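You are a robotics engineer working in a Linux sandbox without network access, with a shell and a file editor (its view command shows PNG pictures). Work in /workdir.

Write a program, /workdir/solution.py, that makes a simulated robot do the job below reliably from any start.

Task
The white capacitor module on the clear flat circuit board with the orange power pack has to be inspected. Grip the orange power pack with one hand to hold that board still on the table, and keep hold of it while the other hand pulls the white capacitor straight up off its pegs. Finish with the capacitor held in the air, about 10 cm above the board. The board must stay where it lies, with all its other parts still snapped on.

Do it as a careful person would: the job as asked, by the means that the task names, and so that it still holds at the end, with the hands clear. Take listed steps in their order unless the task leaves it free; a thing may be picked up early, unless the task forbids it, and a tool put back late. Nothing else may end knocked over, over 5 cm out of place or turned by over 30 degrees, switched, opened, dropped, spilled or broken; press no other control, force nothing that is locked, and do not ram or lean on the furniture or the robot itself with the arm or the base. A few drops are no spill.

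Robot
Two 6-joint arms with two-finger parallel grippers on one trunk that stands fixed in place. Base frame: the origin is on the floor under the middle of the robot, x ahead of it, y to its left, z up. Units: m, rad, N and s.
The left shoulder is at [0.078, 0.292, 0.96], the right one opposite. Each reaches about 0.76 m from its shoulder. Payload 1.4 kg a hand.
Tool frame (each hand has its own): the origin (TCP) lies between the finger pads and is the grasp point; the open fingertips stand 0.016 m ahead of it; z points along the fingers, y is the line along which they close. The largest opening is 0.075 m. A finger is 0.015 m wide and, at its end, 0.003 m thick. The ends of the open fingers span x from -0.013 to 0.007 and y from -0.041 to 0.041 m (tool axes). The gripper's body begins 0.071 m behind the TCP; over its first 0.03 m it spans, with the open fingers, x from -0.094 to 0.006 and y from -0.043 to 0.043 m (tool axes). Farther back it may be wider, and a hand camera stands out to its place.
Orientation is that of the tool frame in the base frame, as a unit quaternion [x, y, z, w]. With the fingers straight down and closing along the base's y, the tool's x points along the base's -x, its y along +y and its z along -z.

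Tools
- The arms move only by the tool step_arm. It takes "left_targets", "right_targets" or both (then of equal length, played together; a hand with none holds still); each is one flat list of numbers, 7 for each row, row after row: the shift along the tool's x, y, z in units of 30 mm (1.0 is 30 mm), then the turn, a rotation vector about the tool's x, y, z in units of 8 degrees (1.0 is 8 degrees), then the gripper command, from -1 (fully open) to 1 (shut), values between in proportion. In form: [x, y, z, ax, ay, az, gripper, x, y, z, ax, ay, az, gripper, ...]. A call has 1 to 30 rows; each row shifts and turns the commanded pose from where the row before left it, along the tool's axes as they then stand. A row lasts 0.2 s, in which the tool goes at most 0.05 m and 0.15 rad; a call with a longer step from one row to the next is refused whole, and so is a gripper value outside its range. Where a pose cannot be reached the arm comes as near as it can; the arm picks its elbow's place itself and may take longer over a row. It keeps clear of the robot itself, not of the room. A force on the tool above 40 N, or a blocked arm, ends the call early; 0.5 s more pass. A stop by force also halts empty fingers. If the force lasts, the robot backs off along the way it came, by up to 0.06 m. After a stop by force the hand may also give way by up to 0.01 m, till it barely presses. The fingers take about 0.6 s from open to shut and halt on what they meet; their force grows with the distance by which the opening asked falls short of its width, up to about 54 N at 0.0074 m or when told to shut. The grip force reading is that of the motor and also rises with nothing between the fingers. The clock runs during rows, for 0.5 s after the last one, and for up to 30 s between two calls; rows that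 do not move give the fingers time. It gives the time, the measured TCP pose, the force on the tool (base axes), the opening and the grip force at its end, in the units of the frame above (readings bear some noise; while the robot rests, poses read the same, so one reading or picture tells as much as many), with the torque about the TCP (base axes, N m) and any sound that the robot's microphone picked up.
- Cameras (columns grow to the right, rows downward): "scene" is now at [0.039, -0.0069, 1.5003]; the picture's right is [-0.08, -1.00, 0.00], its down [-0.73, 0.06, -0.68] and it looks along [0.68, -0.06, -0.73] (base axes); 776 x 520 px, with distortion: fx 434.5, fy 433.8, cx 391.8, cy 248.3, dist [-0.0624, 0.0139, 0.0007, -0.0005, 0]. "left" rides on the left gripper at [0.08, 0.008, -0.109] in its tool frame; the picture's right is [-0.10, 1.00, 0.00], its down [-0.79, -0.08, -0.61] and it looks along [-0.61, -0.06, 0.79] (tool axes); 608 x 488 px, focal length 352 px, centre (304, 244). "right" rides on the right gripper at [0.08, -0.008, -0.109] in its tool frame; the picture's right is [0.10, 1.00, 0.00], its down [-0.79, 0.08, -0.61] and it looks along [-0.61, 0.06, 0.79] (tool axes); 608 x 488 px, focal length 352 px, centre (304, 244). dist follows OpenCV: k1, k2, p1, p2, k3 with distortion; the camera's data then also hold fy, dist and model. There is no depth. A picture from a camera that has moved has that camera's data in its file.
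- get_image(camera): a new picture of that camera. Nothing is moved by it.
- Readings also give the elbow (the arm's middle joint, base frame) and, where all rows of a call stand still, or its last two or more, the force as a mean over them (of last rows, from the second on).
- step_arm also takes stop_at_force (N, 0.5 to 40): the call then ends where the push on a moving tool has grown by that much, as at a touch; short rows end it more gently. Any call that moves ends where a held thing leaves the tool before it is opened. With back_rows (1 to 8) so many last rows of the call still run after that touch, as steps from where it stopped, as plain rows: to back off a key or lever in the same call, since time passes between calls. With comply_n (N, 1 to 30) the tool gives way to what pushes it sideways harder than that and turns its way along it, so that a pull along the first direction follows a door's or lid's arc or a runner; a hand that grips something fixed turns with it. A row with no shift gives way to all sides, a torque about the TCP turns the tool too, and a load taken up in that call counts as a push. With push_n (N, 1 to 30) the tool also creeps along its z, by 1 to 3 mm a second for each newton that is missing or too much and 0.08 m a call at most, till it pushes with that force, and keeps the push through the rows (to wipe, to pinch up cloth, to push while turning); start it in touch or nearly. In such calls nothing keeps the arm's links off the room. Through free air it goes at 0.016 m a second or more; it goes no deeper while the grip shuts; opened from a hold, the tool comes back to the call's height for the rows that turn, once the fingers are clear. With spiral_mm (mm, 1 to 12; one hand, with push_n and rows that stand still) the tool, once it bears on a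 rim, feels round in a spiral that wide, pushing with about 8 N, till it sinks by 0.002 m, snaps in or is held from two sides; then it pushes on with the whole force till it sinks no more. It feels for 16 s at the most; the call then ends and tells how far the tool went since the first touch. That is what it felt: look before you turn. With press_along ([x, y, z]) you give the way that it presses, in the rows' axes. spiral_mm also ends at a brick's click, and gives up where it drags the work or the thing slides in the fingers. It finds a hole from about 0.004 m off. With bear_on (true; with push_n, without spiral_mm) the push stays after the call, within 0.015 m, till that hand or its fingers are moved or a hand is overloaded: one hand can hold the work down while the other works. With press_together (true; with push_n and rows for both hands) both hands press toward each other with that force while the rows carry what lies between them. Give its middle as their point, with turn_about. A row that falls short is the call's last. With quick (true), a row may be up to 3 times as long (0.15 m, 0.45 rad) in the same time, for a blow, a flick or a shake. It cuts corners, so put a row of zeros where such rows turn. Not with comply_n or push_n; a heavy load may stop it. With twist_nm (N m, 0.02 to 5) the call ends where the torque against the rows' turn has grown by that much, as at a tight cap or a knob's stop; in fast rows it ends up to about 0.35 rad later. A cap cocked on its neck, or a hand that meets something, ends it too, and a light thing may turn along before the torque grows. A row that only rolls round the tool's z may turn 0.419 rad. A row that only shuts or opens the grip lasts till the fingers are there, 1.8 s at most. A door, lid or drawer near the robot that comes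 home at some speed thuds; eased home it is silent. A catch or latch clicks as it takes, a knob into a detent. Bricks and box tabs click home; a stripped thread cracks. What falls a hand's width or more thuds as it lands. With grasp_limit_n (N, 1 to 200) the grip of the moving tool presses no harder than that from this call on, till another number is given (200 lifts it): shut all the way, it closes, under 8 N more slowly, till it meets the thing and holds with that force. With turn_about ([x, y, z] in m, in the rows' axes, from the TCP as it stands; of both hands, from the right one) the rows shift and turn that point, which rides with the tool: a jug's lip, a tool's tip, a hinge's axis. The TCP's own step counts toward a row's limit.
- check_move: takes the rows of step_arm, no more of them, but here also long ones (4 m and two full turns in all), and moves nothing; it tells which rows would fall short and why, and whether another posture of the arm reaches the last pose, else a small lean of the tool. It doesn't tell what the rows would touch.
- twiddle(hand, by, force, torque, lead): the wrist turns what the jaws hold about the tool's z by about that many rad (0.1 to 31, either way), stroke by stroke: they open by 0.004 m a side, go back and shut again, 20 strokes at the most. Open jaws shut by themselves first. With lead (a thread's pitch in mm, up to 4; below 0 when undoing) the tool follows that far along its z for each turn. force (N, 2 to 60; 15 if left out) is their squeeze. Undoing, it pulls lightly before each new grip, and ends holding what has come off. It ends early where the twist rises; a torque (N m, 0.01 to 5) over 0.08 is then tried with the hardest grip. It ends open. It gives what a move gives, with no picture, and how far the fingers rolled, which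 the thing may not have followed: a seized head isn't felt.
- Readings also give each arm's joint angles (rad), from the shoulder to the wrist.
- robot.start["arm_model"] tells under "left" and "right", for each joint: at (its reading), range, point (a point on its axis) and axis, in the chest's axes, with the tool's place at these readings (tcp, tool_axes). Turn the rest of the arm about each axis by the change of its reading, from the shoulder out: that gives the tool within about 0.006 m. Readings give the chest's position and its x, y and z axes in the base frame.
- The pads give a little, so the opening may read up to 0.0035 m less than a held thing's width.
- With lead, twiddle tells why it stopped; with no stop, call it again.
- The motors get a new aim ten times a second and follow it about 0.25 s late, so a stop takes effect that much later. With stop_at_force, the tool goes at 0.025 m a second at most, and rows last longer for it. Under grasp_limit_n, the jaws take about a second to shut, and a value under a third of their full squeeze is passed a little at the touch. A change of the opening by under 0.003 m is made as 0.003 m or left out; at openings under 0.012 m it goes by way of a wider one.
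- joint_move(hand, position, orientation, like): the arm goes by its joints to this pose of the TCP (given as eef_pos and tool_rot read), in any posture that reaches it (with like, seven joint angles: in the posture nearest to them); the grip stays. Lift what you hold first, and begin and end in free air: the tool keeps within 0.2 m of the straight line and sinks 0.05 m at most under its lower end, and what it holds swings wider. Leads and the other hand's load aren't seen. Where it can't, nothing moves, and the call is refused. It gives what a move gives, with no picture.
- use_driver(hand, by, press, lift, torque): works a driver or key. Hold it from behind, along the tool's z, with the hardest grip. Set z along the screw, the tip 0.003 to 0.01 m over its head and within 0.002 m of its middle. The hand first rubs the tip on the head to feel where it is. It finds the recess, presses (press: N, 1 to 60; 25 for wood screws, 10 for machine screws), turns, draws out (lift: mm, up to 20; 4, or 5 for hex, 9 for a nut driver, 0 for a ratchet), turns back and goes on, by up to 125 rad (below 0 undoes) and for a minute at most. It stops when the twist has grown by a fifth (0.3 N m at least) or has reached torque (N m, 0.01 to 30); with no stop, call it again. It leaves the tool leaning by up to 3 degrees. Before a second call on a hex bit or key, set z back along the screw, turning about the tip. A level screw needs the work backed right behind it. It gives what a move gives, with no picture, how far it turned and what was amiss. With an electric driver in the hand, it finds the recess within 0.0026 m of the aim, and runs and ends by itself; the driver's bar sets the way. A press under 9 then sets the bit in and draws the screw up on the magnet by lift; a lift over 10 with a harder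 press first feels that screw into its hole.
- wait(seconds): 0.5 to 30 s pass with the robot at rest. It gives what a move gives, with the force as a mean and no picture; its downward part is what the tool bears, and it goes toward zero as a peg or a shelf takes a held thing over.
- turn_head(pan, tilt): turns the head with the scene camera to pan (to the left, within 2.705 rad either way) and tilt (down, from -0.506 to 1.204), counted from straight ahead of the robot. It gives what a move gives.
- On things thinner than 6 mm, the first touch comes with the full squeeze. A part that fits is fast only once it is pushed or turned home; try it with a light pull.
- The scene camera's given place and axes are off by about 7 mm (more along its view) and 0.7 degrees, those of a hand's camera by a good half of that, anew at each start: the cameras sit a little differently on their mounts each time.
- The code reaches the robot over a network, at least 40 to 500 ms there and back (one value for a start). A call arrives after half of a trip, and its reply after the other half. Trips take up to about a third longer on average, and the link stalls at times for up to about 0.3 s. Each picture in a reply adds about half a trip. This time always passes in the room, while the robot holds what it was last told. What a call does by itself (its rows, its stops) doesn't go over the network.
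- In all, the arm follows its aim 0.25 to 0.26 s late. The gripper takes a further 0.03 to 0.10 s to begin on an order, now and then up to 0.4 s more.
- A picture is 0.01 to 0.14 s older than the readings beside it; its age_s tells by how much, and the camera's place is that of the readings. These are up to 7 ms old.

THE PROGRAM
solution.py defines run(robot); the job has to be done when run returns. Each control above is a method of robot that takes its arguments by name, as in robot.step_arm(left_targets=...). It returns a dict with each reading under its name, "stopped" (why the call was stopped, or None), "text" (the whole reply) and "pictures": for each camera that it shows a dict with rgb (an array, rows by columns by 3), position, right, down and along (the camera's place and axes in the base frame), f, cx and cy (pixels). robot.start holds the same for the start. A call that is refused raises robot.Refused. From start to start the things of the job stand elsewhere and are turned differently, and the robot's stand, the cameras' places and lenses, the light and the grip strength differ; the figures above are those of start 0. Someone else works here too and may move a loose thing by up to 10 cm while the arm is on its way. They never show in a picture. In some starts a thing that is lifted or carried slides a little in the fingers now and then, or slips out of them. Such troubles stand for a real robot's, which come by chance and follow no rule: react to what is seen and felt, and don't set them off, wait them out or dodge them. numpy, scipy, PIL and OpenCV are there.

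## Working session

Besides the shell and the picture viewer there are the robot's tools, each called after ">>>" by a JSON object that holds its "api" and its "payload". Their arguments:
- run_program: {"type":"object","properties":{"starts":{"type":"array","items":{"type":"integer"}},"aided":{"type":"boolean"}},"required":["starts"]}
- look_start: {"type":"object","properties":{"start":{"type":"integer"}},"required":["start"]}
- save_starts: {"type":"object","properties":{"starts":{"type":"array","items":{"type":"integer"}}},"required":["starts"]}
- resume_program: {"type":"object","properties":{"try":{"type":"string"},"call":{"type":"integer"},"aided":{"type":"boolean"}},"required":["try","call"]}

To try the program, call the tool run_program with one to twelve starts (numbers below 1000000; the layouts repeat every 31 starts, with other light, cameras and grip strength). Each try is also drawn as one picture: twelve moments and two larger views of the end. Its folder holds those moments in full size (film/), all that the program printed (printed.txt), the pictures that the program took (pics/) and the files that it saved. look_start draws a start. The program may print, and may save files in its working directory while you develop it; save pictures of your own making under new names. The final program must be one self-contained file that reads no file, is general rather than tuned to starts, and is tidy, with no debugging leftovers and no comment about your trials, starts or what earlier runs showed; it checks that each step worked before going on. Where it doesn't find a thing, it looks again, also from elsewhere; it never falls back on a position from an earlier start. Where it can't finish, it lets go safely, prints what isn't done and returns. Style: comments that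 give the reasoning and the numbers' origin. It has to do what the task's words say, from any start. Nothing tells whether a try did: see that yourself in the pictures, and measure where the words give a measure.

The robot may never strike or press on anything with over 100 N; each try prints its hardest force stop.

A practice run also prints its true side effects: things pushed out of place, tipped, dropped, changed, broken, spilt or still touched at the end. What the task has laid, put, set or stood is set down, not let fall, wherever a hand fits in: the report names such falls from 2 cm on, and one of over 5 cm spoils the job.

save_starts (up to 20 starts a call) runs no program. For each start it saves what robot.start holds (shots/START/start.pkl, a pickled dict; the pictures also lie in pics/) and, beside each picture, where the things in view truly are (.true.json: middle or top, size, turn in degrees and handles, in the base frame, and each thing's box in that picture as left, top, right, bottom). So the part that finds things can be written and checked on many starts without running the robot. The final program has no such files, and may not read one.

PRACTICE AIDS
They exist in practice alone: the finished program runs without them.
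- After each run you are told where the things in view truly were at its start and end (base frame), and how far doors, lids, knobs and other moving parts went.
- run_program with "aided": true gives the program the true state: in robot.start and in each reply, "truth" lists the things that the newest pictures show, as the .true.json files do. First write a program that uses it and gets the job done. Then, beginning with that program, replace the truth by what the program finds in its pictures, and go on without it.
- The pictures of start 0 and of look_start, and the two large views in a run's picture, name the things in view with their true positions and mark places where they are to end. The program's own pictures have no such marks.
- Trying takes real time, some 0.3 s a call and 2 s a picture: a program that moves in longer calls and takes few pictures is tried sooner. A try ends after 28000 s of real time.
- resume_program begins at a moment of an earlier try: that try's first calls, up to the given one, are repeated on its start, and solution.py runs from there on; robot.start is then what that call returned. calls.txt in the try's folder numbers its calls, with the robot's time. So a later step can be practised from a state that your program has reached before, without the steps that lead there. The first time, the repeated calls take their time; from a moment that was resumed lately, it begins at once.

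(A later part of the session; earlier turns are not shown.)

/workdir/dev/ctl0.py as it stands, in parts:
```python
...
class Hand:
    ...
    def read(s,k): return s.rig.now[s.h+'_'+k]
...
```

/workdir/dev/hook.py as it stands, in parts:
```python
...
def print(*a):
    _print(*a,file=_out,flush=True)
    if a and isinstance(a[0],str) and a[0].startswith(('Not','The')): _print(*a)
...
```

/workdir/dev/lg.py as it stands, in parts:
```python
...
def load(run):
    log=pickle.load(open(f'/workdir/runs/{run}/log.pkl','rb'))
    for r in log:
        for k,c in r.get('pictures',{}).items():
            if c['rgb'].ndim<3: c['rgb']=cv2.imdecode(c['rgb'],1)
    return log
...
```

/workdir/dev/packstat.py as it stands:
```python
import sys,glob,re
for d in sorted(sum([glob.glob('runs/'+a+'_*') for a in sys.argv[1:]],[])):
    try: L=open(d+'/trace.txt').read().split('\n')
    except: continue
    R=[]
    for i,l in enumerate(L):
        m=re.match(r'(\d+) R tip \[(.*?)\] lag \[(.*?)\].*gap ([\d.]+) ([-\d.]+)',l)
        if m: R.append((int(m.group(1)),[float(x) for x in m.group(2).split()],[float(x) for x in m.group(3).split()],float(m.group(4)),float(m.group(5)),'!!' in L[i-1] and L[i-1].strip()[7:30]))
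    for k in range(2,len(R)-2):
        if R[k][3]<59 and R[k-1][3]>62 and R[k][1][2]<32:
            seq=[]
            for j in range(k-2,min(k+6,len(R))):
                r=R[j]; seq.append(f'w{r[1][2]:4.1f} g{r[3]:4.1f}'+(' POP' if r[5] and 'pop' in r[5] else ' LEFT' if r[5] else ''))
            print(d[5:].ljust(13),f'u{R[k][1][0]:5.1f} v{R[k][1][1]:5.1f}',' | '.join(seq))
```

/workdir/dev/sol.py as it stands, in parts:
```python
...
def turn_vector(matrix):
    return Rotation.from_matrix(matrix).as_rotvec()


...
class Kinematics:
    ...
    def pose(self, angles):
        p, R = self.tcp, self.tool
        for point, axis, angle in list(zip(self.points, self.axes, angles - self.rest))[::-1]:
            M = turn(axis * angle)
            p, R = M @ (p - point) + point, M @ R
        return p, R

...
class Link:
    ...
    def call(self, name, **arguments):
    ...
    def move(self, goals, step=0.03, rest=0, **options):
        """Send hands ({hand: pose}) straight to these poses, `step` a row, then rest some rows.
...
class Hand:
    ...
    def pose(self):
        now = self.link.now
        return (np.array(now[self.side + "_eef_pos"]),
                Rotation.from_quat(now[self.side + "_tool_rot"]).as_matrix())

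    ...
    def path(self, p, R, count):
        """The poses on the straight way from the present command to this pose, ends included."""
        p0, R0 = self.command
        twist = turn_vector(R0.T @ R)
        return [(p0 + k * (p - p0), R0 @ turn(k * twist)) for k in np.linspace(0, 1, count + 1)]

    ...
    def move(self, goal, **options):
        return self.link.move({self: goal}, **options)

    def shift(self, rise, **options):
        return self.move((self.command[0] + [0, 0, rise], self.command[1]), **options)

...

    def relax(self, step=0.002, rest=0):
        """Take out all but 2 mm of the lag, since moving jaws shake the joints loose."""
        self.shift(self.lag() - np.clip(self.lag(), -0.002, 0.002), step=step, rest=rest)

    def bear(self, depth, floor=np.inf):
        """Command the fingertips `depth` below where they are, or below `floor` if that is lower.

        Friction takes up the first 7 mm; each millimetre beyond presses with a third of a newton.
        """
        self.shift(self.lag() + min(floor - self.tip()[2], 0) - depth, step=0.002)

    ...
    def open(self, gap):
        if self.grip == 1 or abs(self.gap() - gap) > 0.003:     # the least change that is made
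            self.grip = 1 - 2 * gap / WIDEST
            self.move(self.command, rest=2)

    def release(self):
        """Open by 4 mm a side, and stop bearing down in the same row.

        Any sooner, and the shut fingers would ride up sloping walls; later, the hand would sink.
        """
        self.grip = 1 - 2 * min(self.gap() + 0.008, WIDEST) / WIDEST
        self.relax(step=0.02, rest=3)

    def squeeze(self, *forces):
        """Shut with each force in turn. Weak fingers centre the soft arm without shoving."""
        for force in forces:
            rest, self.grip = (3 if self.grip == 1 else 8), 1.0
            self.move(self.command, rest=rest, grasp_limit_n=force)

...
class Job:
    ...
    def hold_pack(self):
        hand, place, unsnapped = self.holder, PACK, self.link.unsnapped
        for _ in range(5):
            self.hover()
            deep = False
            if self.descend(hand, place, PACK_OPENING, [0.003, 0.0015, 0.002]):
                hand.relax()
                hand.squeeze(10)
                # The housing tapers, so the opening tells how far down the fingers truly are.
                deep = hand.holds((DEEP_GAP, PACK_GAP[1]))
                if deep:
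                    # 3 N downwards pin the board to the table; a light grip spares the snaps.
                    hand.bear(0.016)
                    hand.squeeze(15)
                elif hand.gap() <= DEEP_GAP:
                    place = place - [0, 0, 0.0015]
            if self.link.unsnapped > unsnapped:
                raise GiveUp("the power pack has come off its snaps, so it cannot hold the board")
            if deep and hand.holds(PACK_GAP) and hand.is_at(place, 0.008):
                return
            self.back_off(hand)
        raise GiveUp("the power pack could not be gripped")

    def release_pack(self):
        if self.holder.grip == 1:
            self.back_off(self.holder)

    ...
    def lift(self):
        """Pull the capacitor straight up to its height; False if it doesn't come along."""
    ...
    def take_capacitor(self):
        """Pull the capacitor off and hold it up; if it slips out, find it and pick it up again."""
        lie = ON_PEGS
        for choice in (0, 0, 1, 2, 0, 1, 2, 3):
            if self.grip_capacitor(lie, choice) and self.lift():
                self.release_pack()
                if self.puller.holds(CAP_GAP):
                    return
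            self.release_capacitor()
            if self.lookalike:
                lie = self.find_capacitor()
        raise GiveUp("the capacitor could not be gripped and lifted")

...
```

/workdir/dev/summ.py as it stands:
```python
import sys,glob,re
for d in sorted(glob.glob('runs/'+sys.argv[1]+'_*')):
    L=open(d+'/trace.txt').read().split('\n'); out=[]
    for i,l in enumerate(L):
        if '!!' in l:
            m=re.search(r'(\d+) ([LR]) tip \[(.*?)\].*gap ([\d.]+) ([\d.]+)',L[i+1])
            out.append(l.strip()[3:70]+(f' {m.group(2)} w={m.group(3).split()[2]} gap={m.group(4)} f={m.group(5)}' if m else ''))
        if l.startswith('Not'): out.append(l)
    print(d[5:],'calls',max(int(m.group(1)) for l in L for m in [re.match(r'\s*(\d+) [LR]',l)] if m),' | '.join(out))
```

>>> {"api": "resume_program", "payload": {"try": "056_start146", "call": 85, "aided": true}}

```text
start 146: the program ran to its end; ended at 110 s after 22 calls; force stops 0; side effects: none; picture: runs/057_start146/film.png
truly, at the start (base frame, m): power pack middle [0.558, -0.066, 0.816], turned 20.0 degrees; capacitor module middle [0.556, 0.142, 0.81], turned 20.0 degrees; tapped resistor middle [0.559, 0.054, 0.81], turned 20.0 degrees; lead middle [0.538, -0.085, 0.843]; jack plug middle [0.541, -0.05, 0.835], turned 20.0 degrees; short link middle [0.573, 0.014, 0.817], turned 20.0 degrees; upper medium link middle [0.602, 0.099, 0.817], turned 20.0 degrees; short link middle [0.606, 0.13, 0.81], turned 20.0 degrees; short link middle [0.598, 0.068, 0.81], turned 20.0 degrees; circuit board middle [0.59, 0.05, 0.804], turned 20.0 degrees; lower medium link middle [0.578, 0.001, 0.81], turned 20.0 degrees; short link middle [0.574, -0.03, 0.81], turned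 20.0 degrees; tapped resistor middle [0.638, 0.082, 0.81], turned 20.0 degrees; main switch middle [0.604, -0.079, 0.824], slid to 0.0 (shut 0.0, open 0.006); short link middle [0.652, 0.043, 0.817], turned 20.0 degrees; slide switch module middle [0.607, -0.078, 0.817], turned 20.0 degrees
truly, at the end (base frame, m): power pack middle [0.561, -0.066, 0.816], turned 20.0 degrees; capacitor module middle [0.559, 0.141, 0.909], turned 20.0 degrees; lead middle [0.54, -0.085, 0.843]; jack plug middle [0.543, -0.05, 0.835], turned 20.0 degrees; main switch middle [0.607, -0.079, 0.824], slid to 0.0 (shut 0.0, open 0.006); short link middle [0.577, -0.03, 0.81], turned 20.0 degrees; slide switch module middle [0.609, -0.078, 0.817], turned 20.0 degrees; upper medium link middle [0.604, 0.099, 0.817], turned 20.0 degrees; short link middle [0.608, 0.13, 0.81], turned 20.0 degrees; lower medium link middle [0.58, 0.001, 0.81], turned 20.0 degrees; short link middle [0.576, 0.014, 0.817], turned 20.0 degrees; short link middle [0.601, 0.068, 0.81], turned 20.0 degrees; tapped resistor middle [0.561, 0.053, 0.81], turned 20.0 degrees; tapped resistor middle [0.64, 0.082, 0.81], turned 20.0 degrees; short link middle [0.648, -0.019, 0.817], turned 20.0 degrees; circuit board middle [0.592, 0.05, 0.804], turned 20.0 degrees
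truly, parts that move: main switch slides from 0 (shut) to 6 (open) mm: 0 at the start, 0 to 0 on the way, 0 at the end
74.7 [([0.56, 0.14, 0.913], 20.0, 0)] [0.5578, 0.1413, 0.9229] 0.0213 51.1 []
75.9 [([0.56, 0.14, 0.913], 20.0, 0)] [0.5578, 0.1413, 0.9229] 0.0213 51.1 []
77.1 [([0.56, 0.14, 0.913], 20.0, 0)] [0.5578, 0.1413, 0.9228] 0.0213 51.4 []
78.3 [([0.56, 0.14, 0.913], 20.0, 0)] [0.5578, 0.1413, 0.9228] 0.0213 51.4 []
79.6 [([0.56, 0.14, 0.913], 20.0, 0)] [0.5578, 0.1413, 0.9227] 0.0213 51.4 []
80.8 [([0.56, 0.14, 0.913], 20.0, 0)] [0.5578, 0.1413, 0.9227] 0.0213 51.6 []
84.3 [] [0.5569, 0.1415, 0.9205] 0.0213 51.1 []
87.9 [] [0.5568, 0.1415, 0.9203] 0.0213 51.1 []
91.6 [([0.559, 0.14, 0.91], 20.0, 0)] [0.5567, 0.1416, 0.9201] 0.0213 51.4 []
95.2 [] [0.5568, 0.1417, 0.92] 0.0213 51.2 []
98.8 [] [0.5567, 0.1418, 0.9198] 0.0213 50.9 []
102.3 [] [0.5567, 0.1418, 0.9197] 0.0213 51.1 []
105.9 [] [0.5566, 0.1418, 0.9195] 0.0213 50.8 []
109.6 [([0.559, 0.141, 0.909], 20.0, 0)] [0.5564, 0.1419, 0.9192] 0.0213 51.4 []
```

```bash
cd /workdir && cat > solution.py <<'E'
def run(robot):
    print(robot.start.get('clock'))
E
python - <<'E'
import json,glob
for f in sorted(glob.glob('/workdir/runs/056_start146/pics/*_left.json'))[-4:]:
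    d=json.load(open(f)); print(f[-13:],d.get('position'))
E
```

```text
078_left.json [0.4415, 0.1077, 0.9058]
085_left.json [0.4432, 0.1073, 0.9874]
086_left.json [0.4432, 0.1073, 0.9874]
097_left.json [0.4433, 0.1073, 0.987]
```

>>> {"api": "resume_program", "payload": {"try": "056_start146", "call": 85}}

```text
start 146: the program ran to its end; ended at 74 s after 0 calls; force stops 0; side effects: capacitor does not stay where it was left; picture: runs/058_start146/film.png
truly, at the start (base frame, m): power pack middle [0.558, -0.066, 0.816], turned 20.0 degrees; capacitor module middle [0.556, 0.142, 0.81], turned 20.0 degrees; tapped resistor middle [0.559, 0.054, 0.81], turned 20.0 degrees; lead middle [0.538, -0.085, 0.843]; jack plug middle [0.541, -0.05, 0.835], turned 20.0 degrees; short link middle [0.573, 0.014, 0.817], turned 20.0 degrees; upper medium link middle [0.602, 0.099, 0.817], turned 20.0 degrees; short link middle [0.606, 0.13, 0.81], turned 20.0 degrees; short link middle [0.598, 0.068, 0.81], turned 20.0 degrees; circuit board middle [0.59, 0.05, 0.804], turned 20.0 degrees; lower medium link middle [0.578, 0.001, 0.81], turned 20.0 degrees; short link middle [0.574, -0.03, 0.81], turned 20.0 degrees; tapped resistor middle [0.638, 0.082, 0.81], turned 20.0 degrees; main switch middle [0.604, -0.079, 0.824], slid to 0.0 (shut 0.0, open 0.006); short link middle [0.652, 0.043, 0.817], turned 20.0 degrees; slide switch module middle [0.607, -0.078, 0.817], turned 20.0 degrees
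truly, at the end (base frame, m): power pack middle [0.561, -0.066, 0.816], turned 20.0 degrees; capacitor module middle [0.56, 0.14, 0.913], turned 20.0 degrees; lead middle [0.54, -0.085, 0.843]; jack plug middle [0.543, -0.05, 0.835], turned 20.0 degrees; main switch middle [0.607, -0.079, 0.824], slid to 0.0 (shut 0.0, open 0.006); short link middle [0.577, -0.03, 0.81], turned 20.0 degrees; slide switch module middle [0.609, -0.078, 0.817], turned 20.0 degrees; upper medium link middle [0.604, 0.099, 0.817], turned 20.0 degrees; lower medium link middle [0.58, 0.001, 0.81], turned 20.0 degrees; short link middle [0.576, 0.014, 0.817], turned 20.0 degrees; short link middle [0.608, 0.13, 0.81], turned 20.0 degrees; short link middle [0.601, 0.068, 0.81], turned 20.0 degrees; tapped resistor middle [0.561, 0.053, 0.81], turned 20.0 degrees; short link middle [0.648, -0.019, 0.817], turned 20.0 degrees; tapped resistor middle [0.64, 0.082, 0.81], turned 20.0 degrees; circuit board middle [0.592, 0.05, 0.804], turned 20.0 degrees
truly, parts that move: main switch slides from 0 (shut) to 6 (open) mm: 0 at the start, 0 to 0 on the way, 0 at the end
73.5
```

```bash
cd /workdir && cat > solution.py <<'E'
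def run(robot):
    for k in range(12):
        r=robot.wait(seconds=0.5)
        print(r['clock'],r['left_eef_pos'],r['left_joint angles'],r['left_force'])
E
```

```text
(no output)
```

>>> {"api": "resume_program", "payload": {"try": "056_start146", "call": 85}}

```text
start 146: the program ran to its end; ended at 86 s after 12 calls; force stops 0; side effects: none; picture: runs/059_start146/film.png
truly, at the start (base frame, m): power pack middle [0.558, -0.066, 0.816], turned 20.0 degrees; capacitor module middle [0.556, 0.142, 0.81], turned 20.0 degrees; tapped resistor middle [0.559, 0.054, 0.81], turned 20.0 degrees; lead middle [0.538, -0.085, 0.843]; jack plug middle [0.541, -0.05, 0.835], turned 20.0 degrees; short link middle [0.573, 0.014, 0.817], turned 20.0 degrees; upper medium link middle [0.602, 0.099, 0.817], turned 20.0 degrees; short link middle [0.606, 0.13, 0.81], turned 20.0 degrees; short link middle [0.598, 0.068, 0.81], turned 20.0 degrees; circuit board middle [0.59, 0.05, 0.804], turned 20.0 degrees; lower medium link middle [0.578, 0.001, 0.81], turned 20.0 degrees; short link middle [0.574, -0.03, 0.81], turned 20.0 degrees; tapped resistor middle [0.638, 0.082, 0.81], turned 20.0 degrees; main switch middle [0.604, -0.079, 0.824], slid to 0.0 (shut 0.0, open 0.006); short link middle [0.652, 0.043, 0.817], turned 20.0 degrees; slide switch module middle [0.607, -0.078, 0.817], turned 20.0 degrees
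truly, at the end (base frame, m): power pack middle [0.561, -0.066, 0.816], turned 20.0 degrees; capacitor module middle [0.559, 0.14, 0.91], turned 20.0 degrees; lead middle [0.54, -0.085, 0.843]; jack plug middle [0.543, -0.05, 0.835], turned 20.0 degrees; main switch middle [0.607, -0.079, 0.824], slid to 0.0 (shut 0.0, open 0.006); short link middle [0.577, -0.03, 0.81], turned 20.0 degrees; slide switch module middle [0.609, -0.078, 0.817], turned 20.0 degrees; upper medium link middle [0.604, 0.099, 0.817], turned 20.0 degrees; short link middle [0.608, 0.13, 0.81], turned 20.0 degrees; lower medium link middle [0.58, 0.001, 0.81], turned 20.0 degrees; short link middle [0.576, 0.014, 0.817], turned 20.0 degrees; short link middle [0.601, 0.068, 0.81], turned 20.0 degrees; tapped resistor middle [0.561, 0.053, 0.81], turned 20.0 degrees; tapped resistor middle [0.64, 0.082, 0.81], turned 20.0 degrees; short link middle [0.648, -0.019, 0.817], turned 20.0 degrees; circuit board middle [0.592, 0.05, 0.804], turned 20.0 degrees
truly, parts that move: main switch slides from 0 (shut) to 6 (open) mm: 0 at the start, 0 to 0 on the way, 0 at the end
74.6 [0.5577, 0.1411, 0.9231] [0.353, 0.885, 0.0, 0.789, 1.126, 1.862, 0.644] [-2.7, 2.1, 0.2]
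75.7 [0.5577, 0.1411, 0.9231] [0.353, 0.885, 0.0, 0.789, 1.126, 1.862, 0.644] [-4.1, 1.4, 0.3]
76.8 [0.5577, 0.1411, 0.923] [0.353, 0.885, 0.0, 0.789, 1.126, 1.862, 0.644] [-3.4, 1.7, -0.8]
77.8 [0.5577, 0.1411, 0.923] [0.353, 0.885, 0.0, 0.789, 1.126, 1.862, 0.644] [-2.9, 1.7, -0.3]
78.9 [0.5577, 0.1411, 0.9229] [0.353, 0.885, 0.0, 0.789, 1.126, 1.862, 0.644] [-3.1, 1.5, -0.4]
80.0 [0.5577, 0.1411, 0.9229] [0.353, 0.885, 0.0, 0.789, 1.126, 1.862, 0.644] [-3.9, 1.2, 1.6]
81.1 [0.5577, 0.1411, 0.9228] [0.353, 0.885, 0.0, 0.789, 1.126, 1.862, 0.644] [-3.6, 1.6, -0.1]
82.1 [0.5577, 0.1411, 0.9228] [0.351, 0.885, 0.0, 0.789, 1.126, 1.862, 0.644] [-2.9, 0.9, -0.6]
83.2 [0.5577, 0.1411, 0.9227] [0.351, 0.885, 0.0, 0.789, 1.126, 1.862, 0.644] [-2.5, 2.1, 0.0]
84.3 [0.5569, 0.1417, 0.9204] [0.351, 0.883, 0.0, 0.799, 1.119, 1.861, 0.644] [1.3, -0.6, 1.8]
85.4 [0.5568, 0.1417, 0.9203] [0.351, 0.885, 0.0, 0.799, 1.119, 1.861, 0.644] [2.3, -0.1, 0.8]
86.4 [0.5568, 0.1417, 0.9202] [0.351, 0.885, 0.0, 0.799, 1.119, 1.861, 0.644] [1.2, -1.2, 2.2]
```

```bash
cd /workdir && cat > dev/e16.py <<'E'

_faults=Job.faults
def _ff(self):
    h=self.puller
    def watch(tag):
        p0=h.pose()[0]; out=[]
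        lag=(p0-h.command[0])*1e3; rot=np.degrees(turn_vector(h.pose()[1]@h.command[1].T))
        for k in range(5):
            self.link.call('wait',seconds=2.5); out.append(round(float(np.linalg.norm(h.pose()[0]-p0))*1e3,1))
        _print(tag,'lag',lag,'rot',rot,'drift',out,(h.pose()[0]-p0)*1e3)
    watch('as left')
    h.move(h.pose(),step=0.004,rest=2)
    watch('centred')
    return _faults(self)
Job.faults=_ff
E
cat dev/sol.py dev/hook.py dev/e16.py > solution.py
```

```text
(no output)
```

>>> {"api": "run_program", "payload": {"starts": [142,143,144,146,147], "aided": true}}

```text
start 142: the program ran to its end; ended at 118 s after 90 calls; force stops 0; side effects: none; picture: runs/060_start142/film.png
truly, at the start (base frame, m): power pack middle [0.508, -0.066, 0.816], turned 20.0 degrees; capacitor module middle [0.506, 0.142, 0.81], turned 20.0 degrees; tapped resistor middle [0.509, 0.054, 0.81], turned 20.0 degrees; upper medium link middle [0.552, 0.099, 0.817], turned 20.0 degrees; short link middle [0.556, 0.13, 0.81], turned 20.0 degrees; short link middle [0.523, 0.014, 0.817], turned 20.0 degrees; short link middle [0.548, 0.068, 0.81], turned 20.0 degrees; jack plug middle [0.491, -0.05, 0.835], turned 20.0 degrees; circuit board middle [0.54, 0.05, 0.804], turned 20.0 degrees; lower medium link middle [0.528, 0.001, 0.81], turned 20.0 degrees; lead middle [0.488, -0.085, 0.843]; short link middle [0.524, -0.03, 0.81], turned 20.0 degrees; tapped resistor middle [0.588, 0.082, 0.81], turned 20.0 degrees; short link middle [0.602, 0.043, 0.817], turned 20.0 degrees; tapped resistor middle [0.59, -0.006, 0.81], turned 20.0 degrees; main switch middle [0.554, -0.079, 0.824], slid to 0.0 (shut 0.0, open 0.006)
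truly, at the end (base frame, m): power pack middle [0.509, -0.066, 0.816], turned 20.0 degrees; capacitor module middle [0.507, 0.142, 0.912], turned 20.0 degrees; lead middle [0.489, -0.085, 0.843]; jack plug middle [0.492, -0.05, 0.835], turned 20.0 degrees; main switch middle [0.555, -0.079, 0.824], slid to 0.0 (shut 0.0, open 0.006); short link middle [0.525, -0.03, 0.81], turned 20.0 degrees; slide switch module middle [0.558, -0.078, 0.817], turned 20.0 degrees; upper medium link middle [0.553, 0.099, 0.817], turned 20.0 degrees; short link middle [0.556, 0.13, 0.81], turned 20.0 degrees; lower medium link middle [0.529, 0.001, 0.81], turned 20.0 degrees; short link middle [0.524, 0.014, 0.817], turned 20.0 degrees; short link middle [0.549, 0.068, 0.81], turned 20.0 degrees; tapped resistor middle [0.51, 0.054, 0.81], turned 20.0 degrees; short link middle [0.596, -0.019, 0.817], turned 20.0 degrees; tapped resistor middle [0.589, 0.082, 0.81], turned 20.0 degrees; circuit board middle [0.541, 0.05, 0.804], turned 20.0 degrees
truly, parts that move: main switch slides from 0 (shut) to 6 (open) mm: 0 at the start, 0 to 0 on the way, 0 at the end
as left lag [-0.5  0.7 -3.9] rot [ 0.1  0.7 -0.1] drift [0.2, 0.5, 0.8, 1.0, 1.1] [ 0.3 -0.3  1. ]
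centred lag [0.2 0.5 0.7] rot [-0.   0.1  0. ] drift [0.2, 0.3, 0.4, 0.5, 0.6] [ 0.4 -0.2  0.4]
The capacitor is held 10 cm above the board.

start 143: the program ran to its end; ended at 95 s after 82 calls; force stops 0; side effects: none; picture: runs/060_start143/film.png
truly, at the start (base frame, m): power pack middle [0.508, -0.016, 0.816], turned 20.0 degrees; capacitor module middle [0.506, 0.192, 0.81], turned 20.0 degrees; lead middle [0.488, -0.035, 0.843]; jack plug middle [0.491, 0.0, 0.835], turned 20.0 degrees; tapped resistor middle [0.509, 0.104, 0.81], turned 20.0 degrees; main switch middle [0.554, -0.029, 0.824], slid to 0.0 (shut 0.0, open 0.006); short link middle [0.524, 0.02, 0.81], turned 20.0 degrees; slide switch module middle [0.557, -0.028, 0.817], turned 20.0 degrees; short link middle [0.556, 0.18, 0.81], turned 20.0 degrees; upper medium link middle [0.552, 0.149, 0.817], turned 20.0 degrees; short link middle [0.548, 0.118, 0.81], turned 20.0 degrees; short link middle [0.523, 0.064, 0.817], turned 20.0 degrees; lower medium link middle [0.528, 0.051, 0.81], turned 20.0 degrees; circuit board middle [0.54, 0.1, 0.804], turned 20.0 degrees; tapped resistor middle [0.588, 0.132, 0.81], turned 20.0 degrees; short link middle [0.595, 0.031, 0.817], turned 20.0 degrees
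truly, at the end (base frame, m): power pack middle [0.509, -0.014, 0.816], turned 20.0 degrees; capacitor module middle [0.508, 0.191, 0.913], turned 20.0 degrees; lead middle [0.488, -0.033, 0.843]; jack plug middle [0.491, 0.002, 0.835], turned 20.0 degrees; main switch middle [0.554, -0.027, 0.824], slid to 0.0 (shut 0.0, open 0.006); short link middle [0.525, 0.022, 0.81], turned 20.0 degrees; slide switch module middle [0.557, -0.026, 0.817], turned 20.0 degrees; upper medium link middle [0.553, 0.151, 0.817], turned 20.0 degrees; lower medium link middle [0.529, 0.053, 0.81], turned 20.0 degrees; short link middle [0.557, 0.182, 0.81], turned 20.0 degrees; short link middle [0.524, 0.066, 0.817], turned 20.0 degrees; short link middle [0.549, 0.12, 0.81], turned 20.0 degrees; tapped resistor middle [0.51, 0.106, 0.81], turned 20.0 degrees; short link middle [0.596, 0.032, 0.817], turned 20.0 degrees; tapped resistor middle [0.589, 0.134, 0.81], turned 20.0 degrees; circuit board middle [0.541, 0.102, 0.804], turned 20.0 degrees
truly, parts that move: main switch slides from 0 (shut) to 6 (open) mm: 0 at the start, 0 to 0 on the way, 0 at the end
as left lag [-1.9  1.2 -6.7] rot [-0.1  0.8  0.1] drift [0.2, 0.4, 0.6, 1.0, 1.2] [ 0.3 -0.4  1.1]
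centred lag [-0.7  1.1 -1. ] rot [ 0.1  0.3 -0. ] drift [0.1, 0.3, 0.4, 0.5, 0.6] [0.3 0.  0.5]
The capacitor is held 10 cm above the board.

start 144: the program ran to its end; ended at 123 s after 81 calls; force stops 0; side effects: none; picture: runs/060_start144/film.png
truly, at the start (base frame, m): power pack middle [0.558, -0.016, 0.816], turned 20.0 degrees; capacitor module middle [0.556, 0.192, 0.81], turned 20.0 degrees; lead middle [0.538, -0.035, 0.843]; jack plug middle [0.541, 0.0, 0.835], turned 20.0 degrees; tapped resistor middle [0.559, 0.104, 0.81], turned 20.0 degrees; upper medium link middle [0.602, 0.149, 0.817], turned 20.0 degrees; short link middle [0.606, 0.18, 0.81], turned 20.0 degrees; short link middle [0.573, 0.064, 0.817], turned 20.0 degrees; short link middle [0.598, 0.118, 0.81], turned 20.0 degrees; circuit board middle [0.59, 0.1, 0.804], turned 20.0 degrees; lower medium link middle [0.578, 0.051, 0.81], turned 20.0 degrees; short link middle [0.574, 0.02, 0.81], turned 20.0 degrees; tapped resistor middle [0.638, 0.132, 0.81], turned 20.0 degrees; main switch middle [0.604, -0.029, 0.824], slid to 0.0 (shut 0.0, open 0.006); slide switch module middle [0.607, -0.028, 0.817], turned 20.0 degrees; short link middle [0.652, 0.093, 0.817], turned 20.0 degrees
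truly, at the end (base frame, m): power pack middle [0.56, -0.017, 0.816], turned 20.0 degrees; capacitor module middle [0.561, 0.191, 0.915], turned 20.0 degrees; lead middle [0.54, -0.036, 0.843]; jack plug middle [0.543, -0.001, 0.835], turned 20.0 degrees; short link middle [0.576, 0.019, 0.81], turned 20.0 degrees; main switch middle [0.606, -0.029, 0.824], slid to 0.0 (shut 0.0, open 0.006); slide switch module middle [0.609, -0.028, 0.817], turned 20.0 degrees; upper medium link middle [0.603, 0.149, 0.817], turned 20.0 degrees; lower medium link middle [0.58, 0.05, 0.81], turned 20.0 degrees; short link middle [0.575, 0.063, 0.817], turned 20.0 degrees; short link middle [0.607, 0.18, 0.81], turned 20.0 degrees; short link middle [0.6, 0.117, 0.81], turned 20.0 degrees; tapped resistor middle [0.56, 0.103, 0.81], turned 20.0 degrees; short link middle [0.647, 0.03, 0.817], turned 20.0 degrees; tapped resistor middle [0.639, 0.132, 0.81], turned 20.0 degrees; circuit board middle [0.591, 0.099, 0.804], turned 20.0 degrees
truly, parts that move: main switch slides from 0 (shut) to 6 (open) mm: 0 at the start, 0 to 0 on the way, 0 at the end
as left lag [-0.4  0.4 -6.4] rot [0.1 1.  0.1] drift [0.2, 0.5, 0.7, 0.9, 1.1] [0.5 0.3 0.9]
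centred lag [ 0.3 -0.3 -0.5] rot [-0.  0. -0.] drift [0.0, 0.0, 0.0, 0.1, 0.1] [0.  0.1 0.1]
The capacitor is held 10 cm above the board.

start 146: the program ran to its end; ended at 97 s after 83 calls; force stops 0; side effects: none; picture: runs/060_start146/film.png
truly, at the start (base frame, m): power pack middle [0.558, -0.066, 0.816], turned 20.0 degrees; capacitor module middle [0.556, 0.142, 0.81], turned 20.0 degrees; tapped resistor middle [0.559, 0.054, 0.81], turned 20.0 degrees; lead middle [0.538, -0.085, 0.843]; jack plug middle [0.541, -0.05, 0.835], turned 20.0 degrees; short link middle [0.573, 0.014, 0.817], turned 20.0 degrees; upper medium link middle [0.602, 0.099, 0.817], turned 20.0 degrees; short link middle [0.606, 0.13, 0.81], turned 20.0 degrees; short link middle [0.598, 0.068, 0.81], turned 20.0 degrees; circuit board middle [0.59, 0.05, 0.804], turned 20.0 degrees; lower medium link middle [0.578, 0.001, 0.81], turned 20.0 degrees; short link middle [0.574, -0.03, 0.81], turned 20.0 degrees; tapped resistor middle [0.638, 0.082, 0.81], turned 20.0 degrees; main switch middle [0.604, -0.079, 0.824], slid to 0.0 (shut 0.0, open 0.006); short link middle [0.652, 0.043, 0.817], turned 20.0 degrees; slide switch module middle [0.607, -0.078, 0.817], turned 20.0 degrees
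truly, at the end (base frame, m): power pack middle [0.56, -0.068, 0.816], turned 20.0 degrees; capacitor module middle [0.557, 0.139, 0.914], turned 21.0 degrees; lead middle [0.539, -0.087, 0.843]; jack plug middle [0.542, -0.051, 0.835], turned 20.0 degrees; short link middle [0.576, -0.031, 0.81], turned 20.0 degrees; main switch middle [0.605, -0.08, 0.824], slid to 0.0 (shut 0.0, open 0.006); slide switch module middle [0.608, -0.079, 0.817], turned 20.0 degrees; upper medium link middle [0.603, 0.098, 0.817], turned 20.0 degrees; lower medium link middle [0.579, 0.0, 0.81], turned 20.0 degrees; short link middle [0.574, 0.013, 0.817], turned 20.0 degrees; short link middle [0.606, 0.129, 0.81], turned 20.0 degrees; short link middle [0.599, 0.067, 0.81], turned 20.0 degrees; tapped resistor middle [0.56, 0.052, 0.81], turned 20.0 degrees; short link middle [0.646, -0.02, 0.817], turned 20.0 degrees; tapped resistor middle [0.638, 0.081, 0.81], turned 20.0 degrees; circuit board middle [0.591, 0.049, 0.804], turned 20.0 degrees
truly, parts that move: main switch slides from 0 (shut) to 6 (open) mm: 0 at the start, 0 to 0 on the way, 0 at the end
as left lag [-0.5  0.8 -2.6] rot [ 0.3  0.3 -0. ] drift [0.1, 0.1, 0.2, 0.2, 0.2] [-0.2 -0.1  0.1]
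centred lag [-0.7  0.2  1.8] rot [0.1 0.1 0. ] drift [0.1, 0.1, 0.2, 0.2, 0.3] [ 0.2 -0.2  0.1]
The capacitor is held 10 cm above the board.

start 147: the program ran to its end; ended at 96 s after 85 calls; force stops 0; side effects: none; picture: runs/060_start147/film.png
truly, at the start (base frame, m): power pack middle [0.508, -0.066, 0.816], turned 20.0 degrees; capacitor module middle [0.506, 0.142, 0.81], turned 20.0 degrees; tapped resistor middle [0.509, 0.054, 0.81], turned 20.0 degrees; jack plug middle [0.491, -0.05, 0.835], turned 20.0 degrees; short link middle [0.523, 0.014, 0.817], turned 20.0 degrees; upper medium link middle [0.552, 0.099, 0.817], turned 20.0 degrees; short link middle [0.548, 0.068, 0.81], turned 20.0 degrees; short link middle [0.556, 0.13, 0.81], turned 20.0 degrees; circuit board middle [0.54, 0.05, 0.804], turned 20.0 degrees; lead middle [0.488, -0.085, 0.843]; lower medium link middle [0.528, 0.001, 0.81], turned 20.0 degrees; short link middle [0.524, -0.03, 0.81], turned 20.0 degrees; tapped resistor middle [0.588, 0.082, 0.81], turned 20.0 degrees; short link middle [0.602, 0.043, 0.817], turned 20.0 degrees; main switch middle [0.554, -0.079, 0.824], slid to 0.0 (shut 0.0, open 0.006); tapped resistor middle [0.59, -0.006, 0.81], turned 20.0 degrees
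truly, at the end (base frame, m): power pack middle [0.509, -0.066, 0.816], turned 20.0 degrees; capacitor module middle [0.509, 0.139, 0.916], turned 20.0 degrees; lead middle [0.489, -0.085, 0.843]; jack plug middle [0.492, -0.05, 0.835], turned 20.0 degrees; main switch middle [0.555, -0.079, 0.824], slid to 0.0 (shut 0.0, open 0.006); short link middle [0.525, -0.03, 0.81], turned 20.0 degrees; slide switch module middle [0.558, -0.078, 0.817], turned 20.0 degrees; upper medium link middle [0.553, 0.099, 0.817], turned 20.0 degrees; short link middle [0.524, 0.014, 0.817], turned 20.0 degrees; lower medium link middle [0.529, 0.001, 0.81], turned 20.0 degrees; short link middle [0.556, 0.13, 0.81], turned 20.0 degrees; short link middle [0.549, 0.068, 0.81], turned 20.0 degrees; tapped resistor middle [0.51, 0.054, 0.81], turned 20.0 degrees; short link middle [0.596, -0.019, 0.817], turned 20.0 degrees; tapped resistor middle [0.589, 0.082, 0.81], turned 20.0 degrees; circuit board middle [0.541, 0.05, 0.804], turned 20.0 degrees
truly, parts that move: main switch slides from 0 (shut) to 6 (open) mm: 0 at the start, 0 to 0 on the way, 0 at the end
as left lag [-0.2  0.3 -8.2] rot [ 0.5  0.9 -0. ] drift [0.2, 0.4, 0.7, 1.3, 1.5] [ 0.4 -0.7  1.3]
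centred lag [-0.7  0.1  1.2] rot [ 0. -0. -0.] drift [0.0, 0.1, 0.2, 0.2, 0.2] [-0.1 -0.2 -0.1]
The capacitor is held 10 cm above the board.
```

```bash
cd /workdir && python - <<'E'
import glob,re,os
for s in (142,143,144,147):
    d=f'runs/056_start{s}'
    pics=[os.path.basename(f)[4] for f in sorted(glob.glob(d+'/pics/*.png')) if not os.path.basename(f).startswith('000')]
    out=[];t0=0
    for l in open(d+'/calls.txt'):
        n,t,_,name=l.split()[:4]; t=float(t)
        if name=='get_image': out.append(pics.pop(0).upper())
        elif name=='step_arm': out.append(f'{t-t0:.1f}')
        t0=t
    print(s,' '.join(out))
E
python dev/packstat.py 060 | cut -c1-130; python dev/summ.py 060
```

```text
142 S 3.4 R L 2.2 R L 2.4 R 1.6 2.1 R 2.0 1.5 3.7 1.5 1.2 2.2 2.0 1.4 R L 2.2 R 1.6 2.2 R 2.2 1.5 3.3 2.2 1.6 L 1.9 L 1.6 2.3 L 2.2 1.6 1.7 2.7 1.6 1.5 2.2 2.2 L 2.5 1.5 L L 1.5 0.9 2.1 1.9 L
143 S 1.9 R L 2.0 R L 1.4 R L 2.2 R 1.1 1.9 R 1.9 1.2 3.5 1.3 1.0 2.0 1.7 1.2 R L 2.0 R 1.2 1.9 R 2.0 1.2 3.0 2.0 1.4 L 1.8 L 1.4 2.0 L 2.4 1.4 1.4 2.4 1.4 1.4 2.0 1.9 L 2.4 L L 1.4 1.1 2.0 1.8 L
144 S 3.0 R L 1.3 R 2.5 R L 2.6 R 1.7 2.2 R 2.1 1.5 1.4 1.5 1.2 1.5 1.5 1.4 2.1 2.3 2.3 1.5 R L 2.4 R 2.5 R 2.0 1.6 3.8 2.3 1.6 L 2.1 L 1.6 2.3 1.9 L 2.3 1.9 1.7 1.6 3.1 1.9 1.7 2.4 2.4 L 2.6 L L 1.7 1.3 2.3 2.0 L
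147 S 3.0 R L 0.9 R 2.2 R L 2.2 R 1.3 2.0 R 2.2 1.2 1.1 1.2 1.2 0.8 3.6 1.6 0.8 1.9 1.8 1.2 R L 1.9 R 1.2 2.0 R 2.0 1.3 3.4 1.3 0.9 2.0 1.5 1.2 R L 2.0 R 1.6 2.0 R 2.0 1.3 3.2 2.0 1.4 L 1.8 L 1.4 2.0 L 2.2 1.3 1.4 2.4 1.4 1.3 2.0 2.0 L 2.3 L L 1.4 0.9 1.9 1.8 L
060_start142  u-73.3 v-86.6 w15.3 g63.9 | w15.4 g63.9 | w15.0 g53.8 | w14.1 g53.8 | w14.1 g53.8 | w16.8 g61.9 | w17.1 g61.9 | w41.
060_start143  u-74.6 v-87.6 w15.8 g63.9 | w16.1 g63.9 | w17.3 g49.6 | w16.5 g49.6 | w16.5 g49.3 | w17.6 g57.3 | w18.0 g57.3 | w42.
060_start144  u-74.9 v-88.4 w17.2 g64.1 | w17.6 g64.1 | w18.3 g49.2 | w17.8 g49.2 | w17.8 g49.0 | w17.5 g56.9 | w15.3 g56.9 | w38.
060_start146  u-74.9 v-87.8 w17.8 g63.9 | w17.8 g63.9 | w19.5 g48.6 | w19.3 g48.6 | w19.1 g48.6 | w17.1 g56.6 | w16.9 g56.6 | w35.
060_start147  u-77.0 v-87.9 w15.2 g64.0 | w13.3 g64.0 | w13.4 g54.2 | w12.4 g54.2 | w12.4 g54.2 | w13.9 g61.9 | w14.4 g61.9 | w35.
060_start142 calls 90 60 ['heard: pop'] L w=10.4 gap=21.2 f=50.4
060_start143 calls 82 54 ['heard: pop'] L w=12.2 gap=21.1 f=52.8
060_start144 calls 81 49 ['heard: pop'] L w=5.8 gap=21.6 f=19.1
060_start146 calls 83 51 ['heard: pop'] L w=6.2 gap=21.3 f=51.0
060_start147 calls 85 51 ['heard: pop'] L w=5.1 gap=22.0 f=5.2
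```

```bash
cd /workdir && python - <<'E'
s=open('dev/sol.py').read()
def rep(a,b):
    global s
    assert s.count(a)==1,a
    s=s.replace(a,b)
rep('''    def relax(self, step=0.002, rest=0):
        """Take out all but 2 mm of the lag, since moving jaws shake the joints loose."""
        self.shift(self.lag() - np.clip(self.lag(), -0.002, 0.002), step=step, rest=rest)
''','''    def steady(self):
        """Command the pose that the hand has: a joint left on the verge of slipping creeps on."""
        self.move(self.pose(), step=0.004)
''')
rep('''        self.relax(step=0.02, rest=3)
''','''        self.shift(max(self.lag() - 0.002, 0), step=0.02, rest=3)
''')
rep('''                hand.relax()
                hand.squeeze(10)
''','''                # Moving jaws shake the joints loose, and the hand then makes for its command. So
                # that goes just below the aim, as the sloping walls push the fingers up.
                hand.bear(0.0025, place[2])
                hand.squeeze(10)
''')
rep('''and self.lift():
                self.release_pack()
''','''and self.lift():
                self.puller.steady()
                self.release_pack()
''')
open('dev/sol.py','w').write(s)
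E
grep -n relax dev/sol.py; awk 'length>100{print FILENAME": "FNR}' dev/sol.py; cat dev/sol.py dev/hook.py > solution.py
```

```text
(no output)
```

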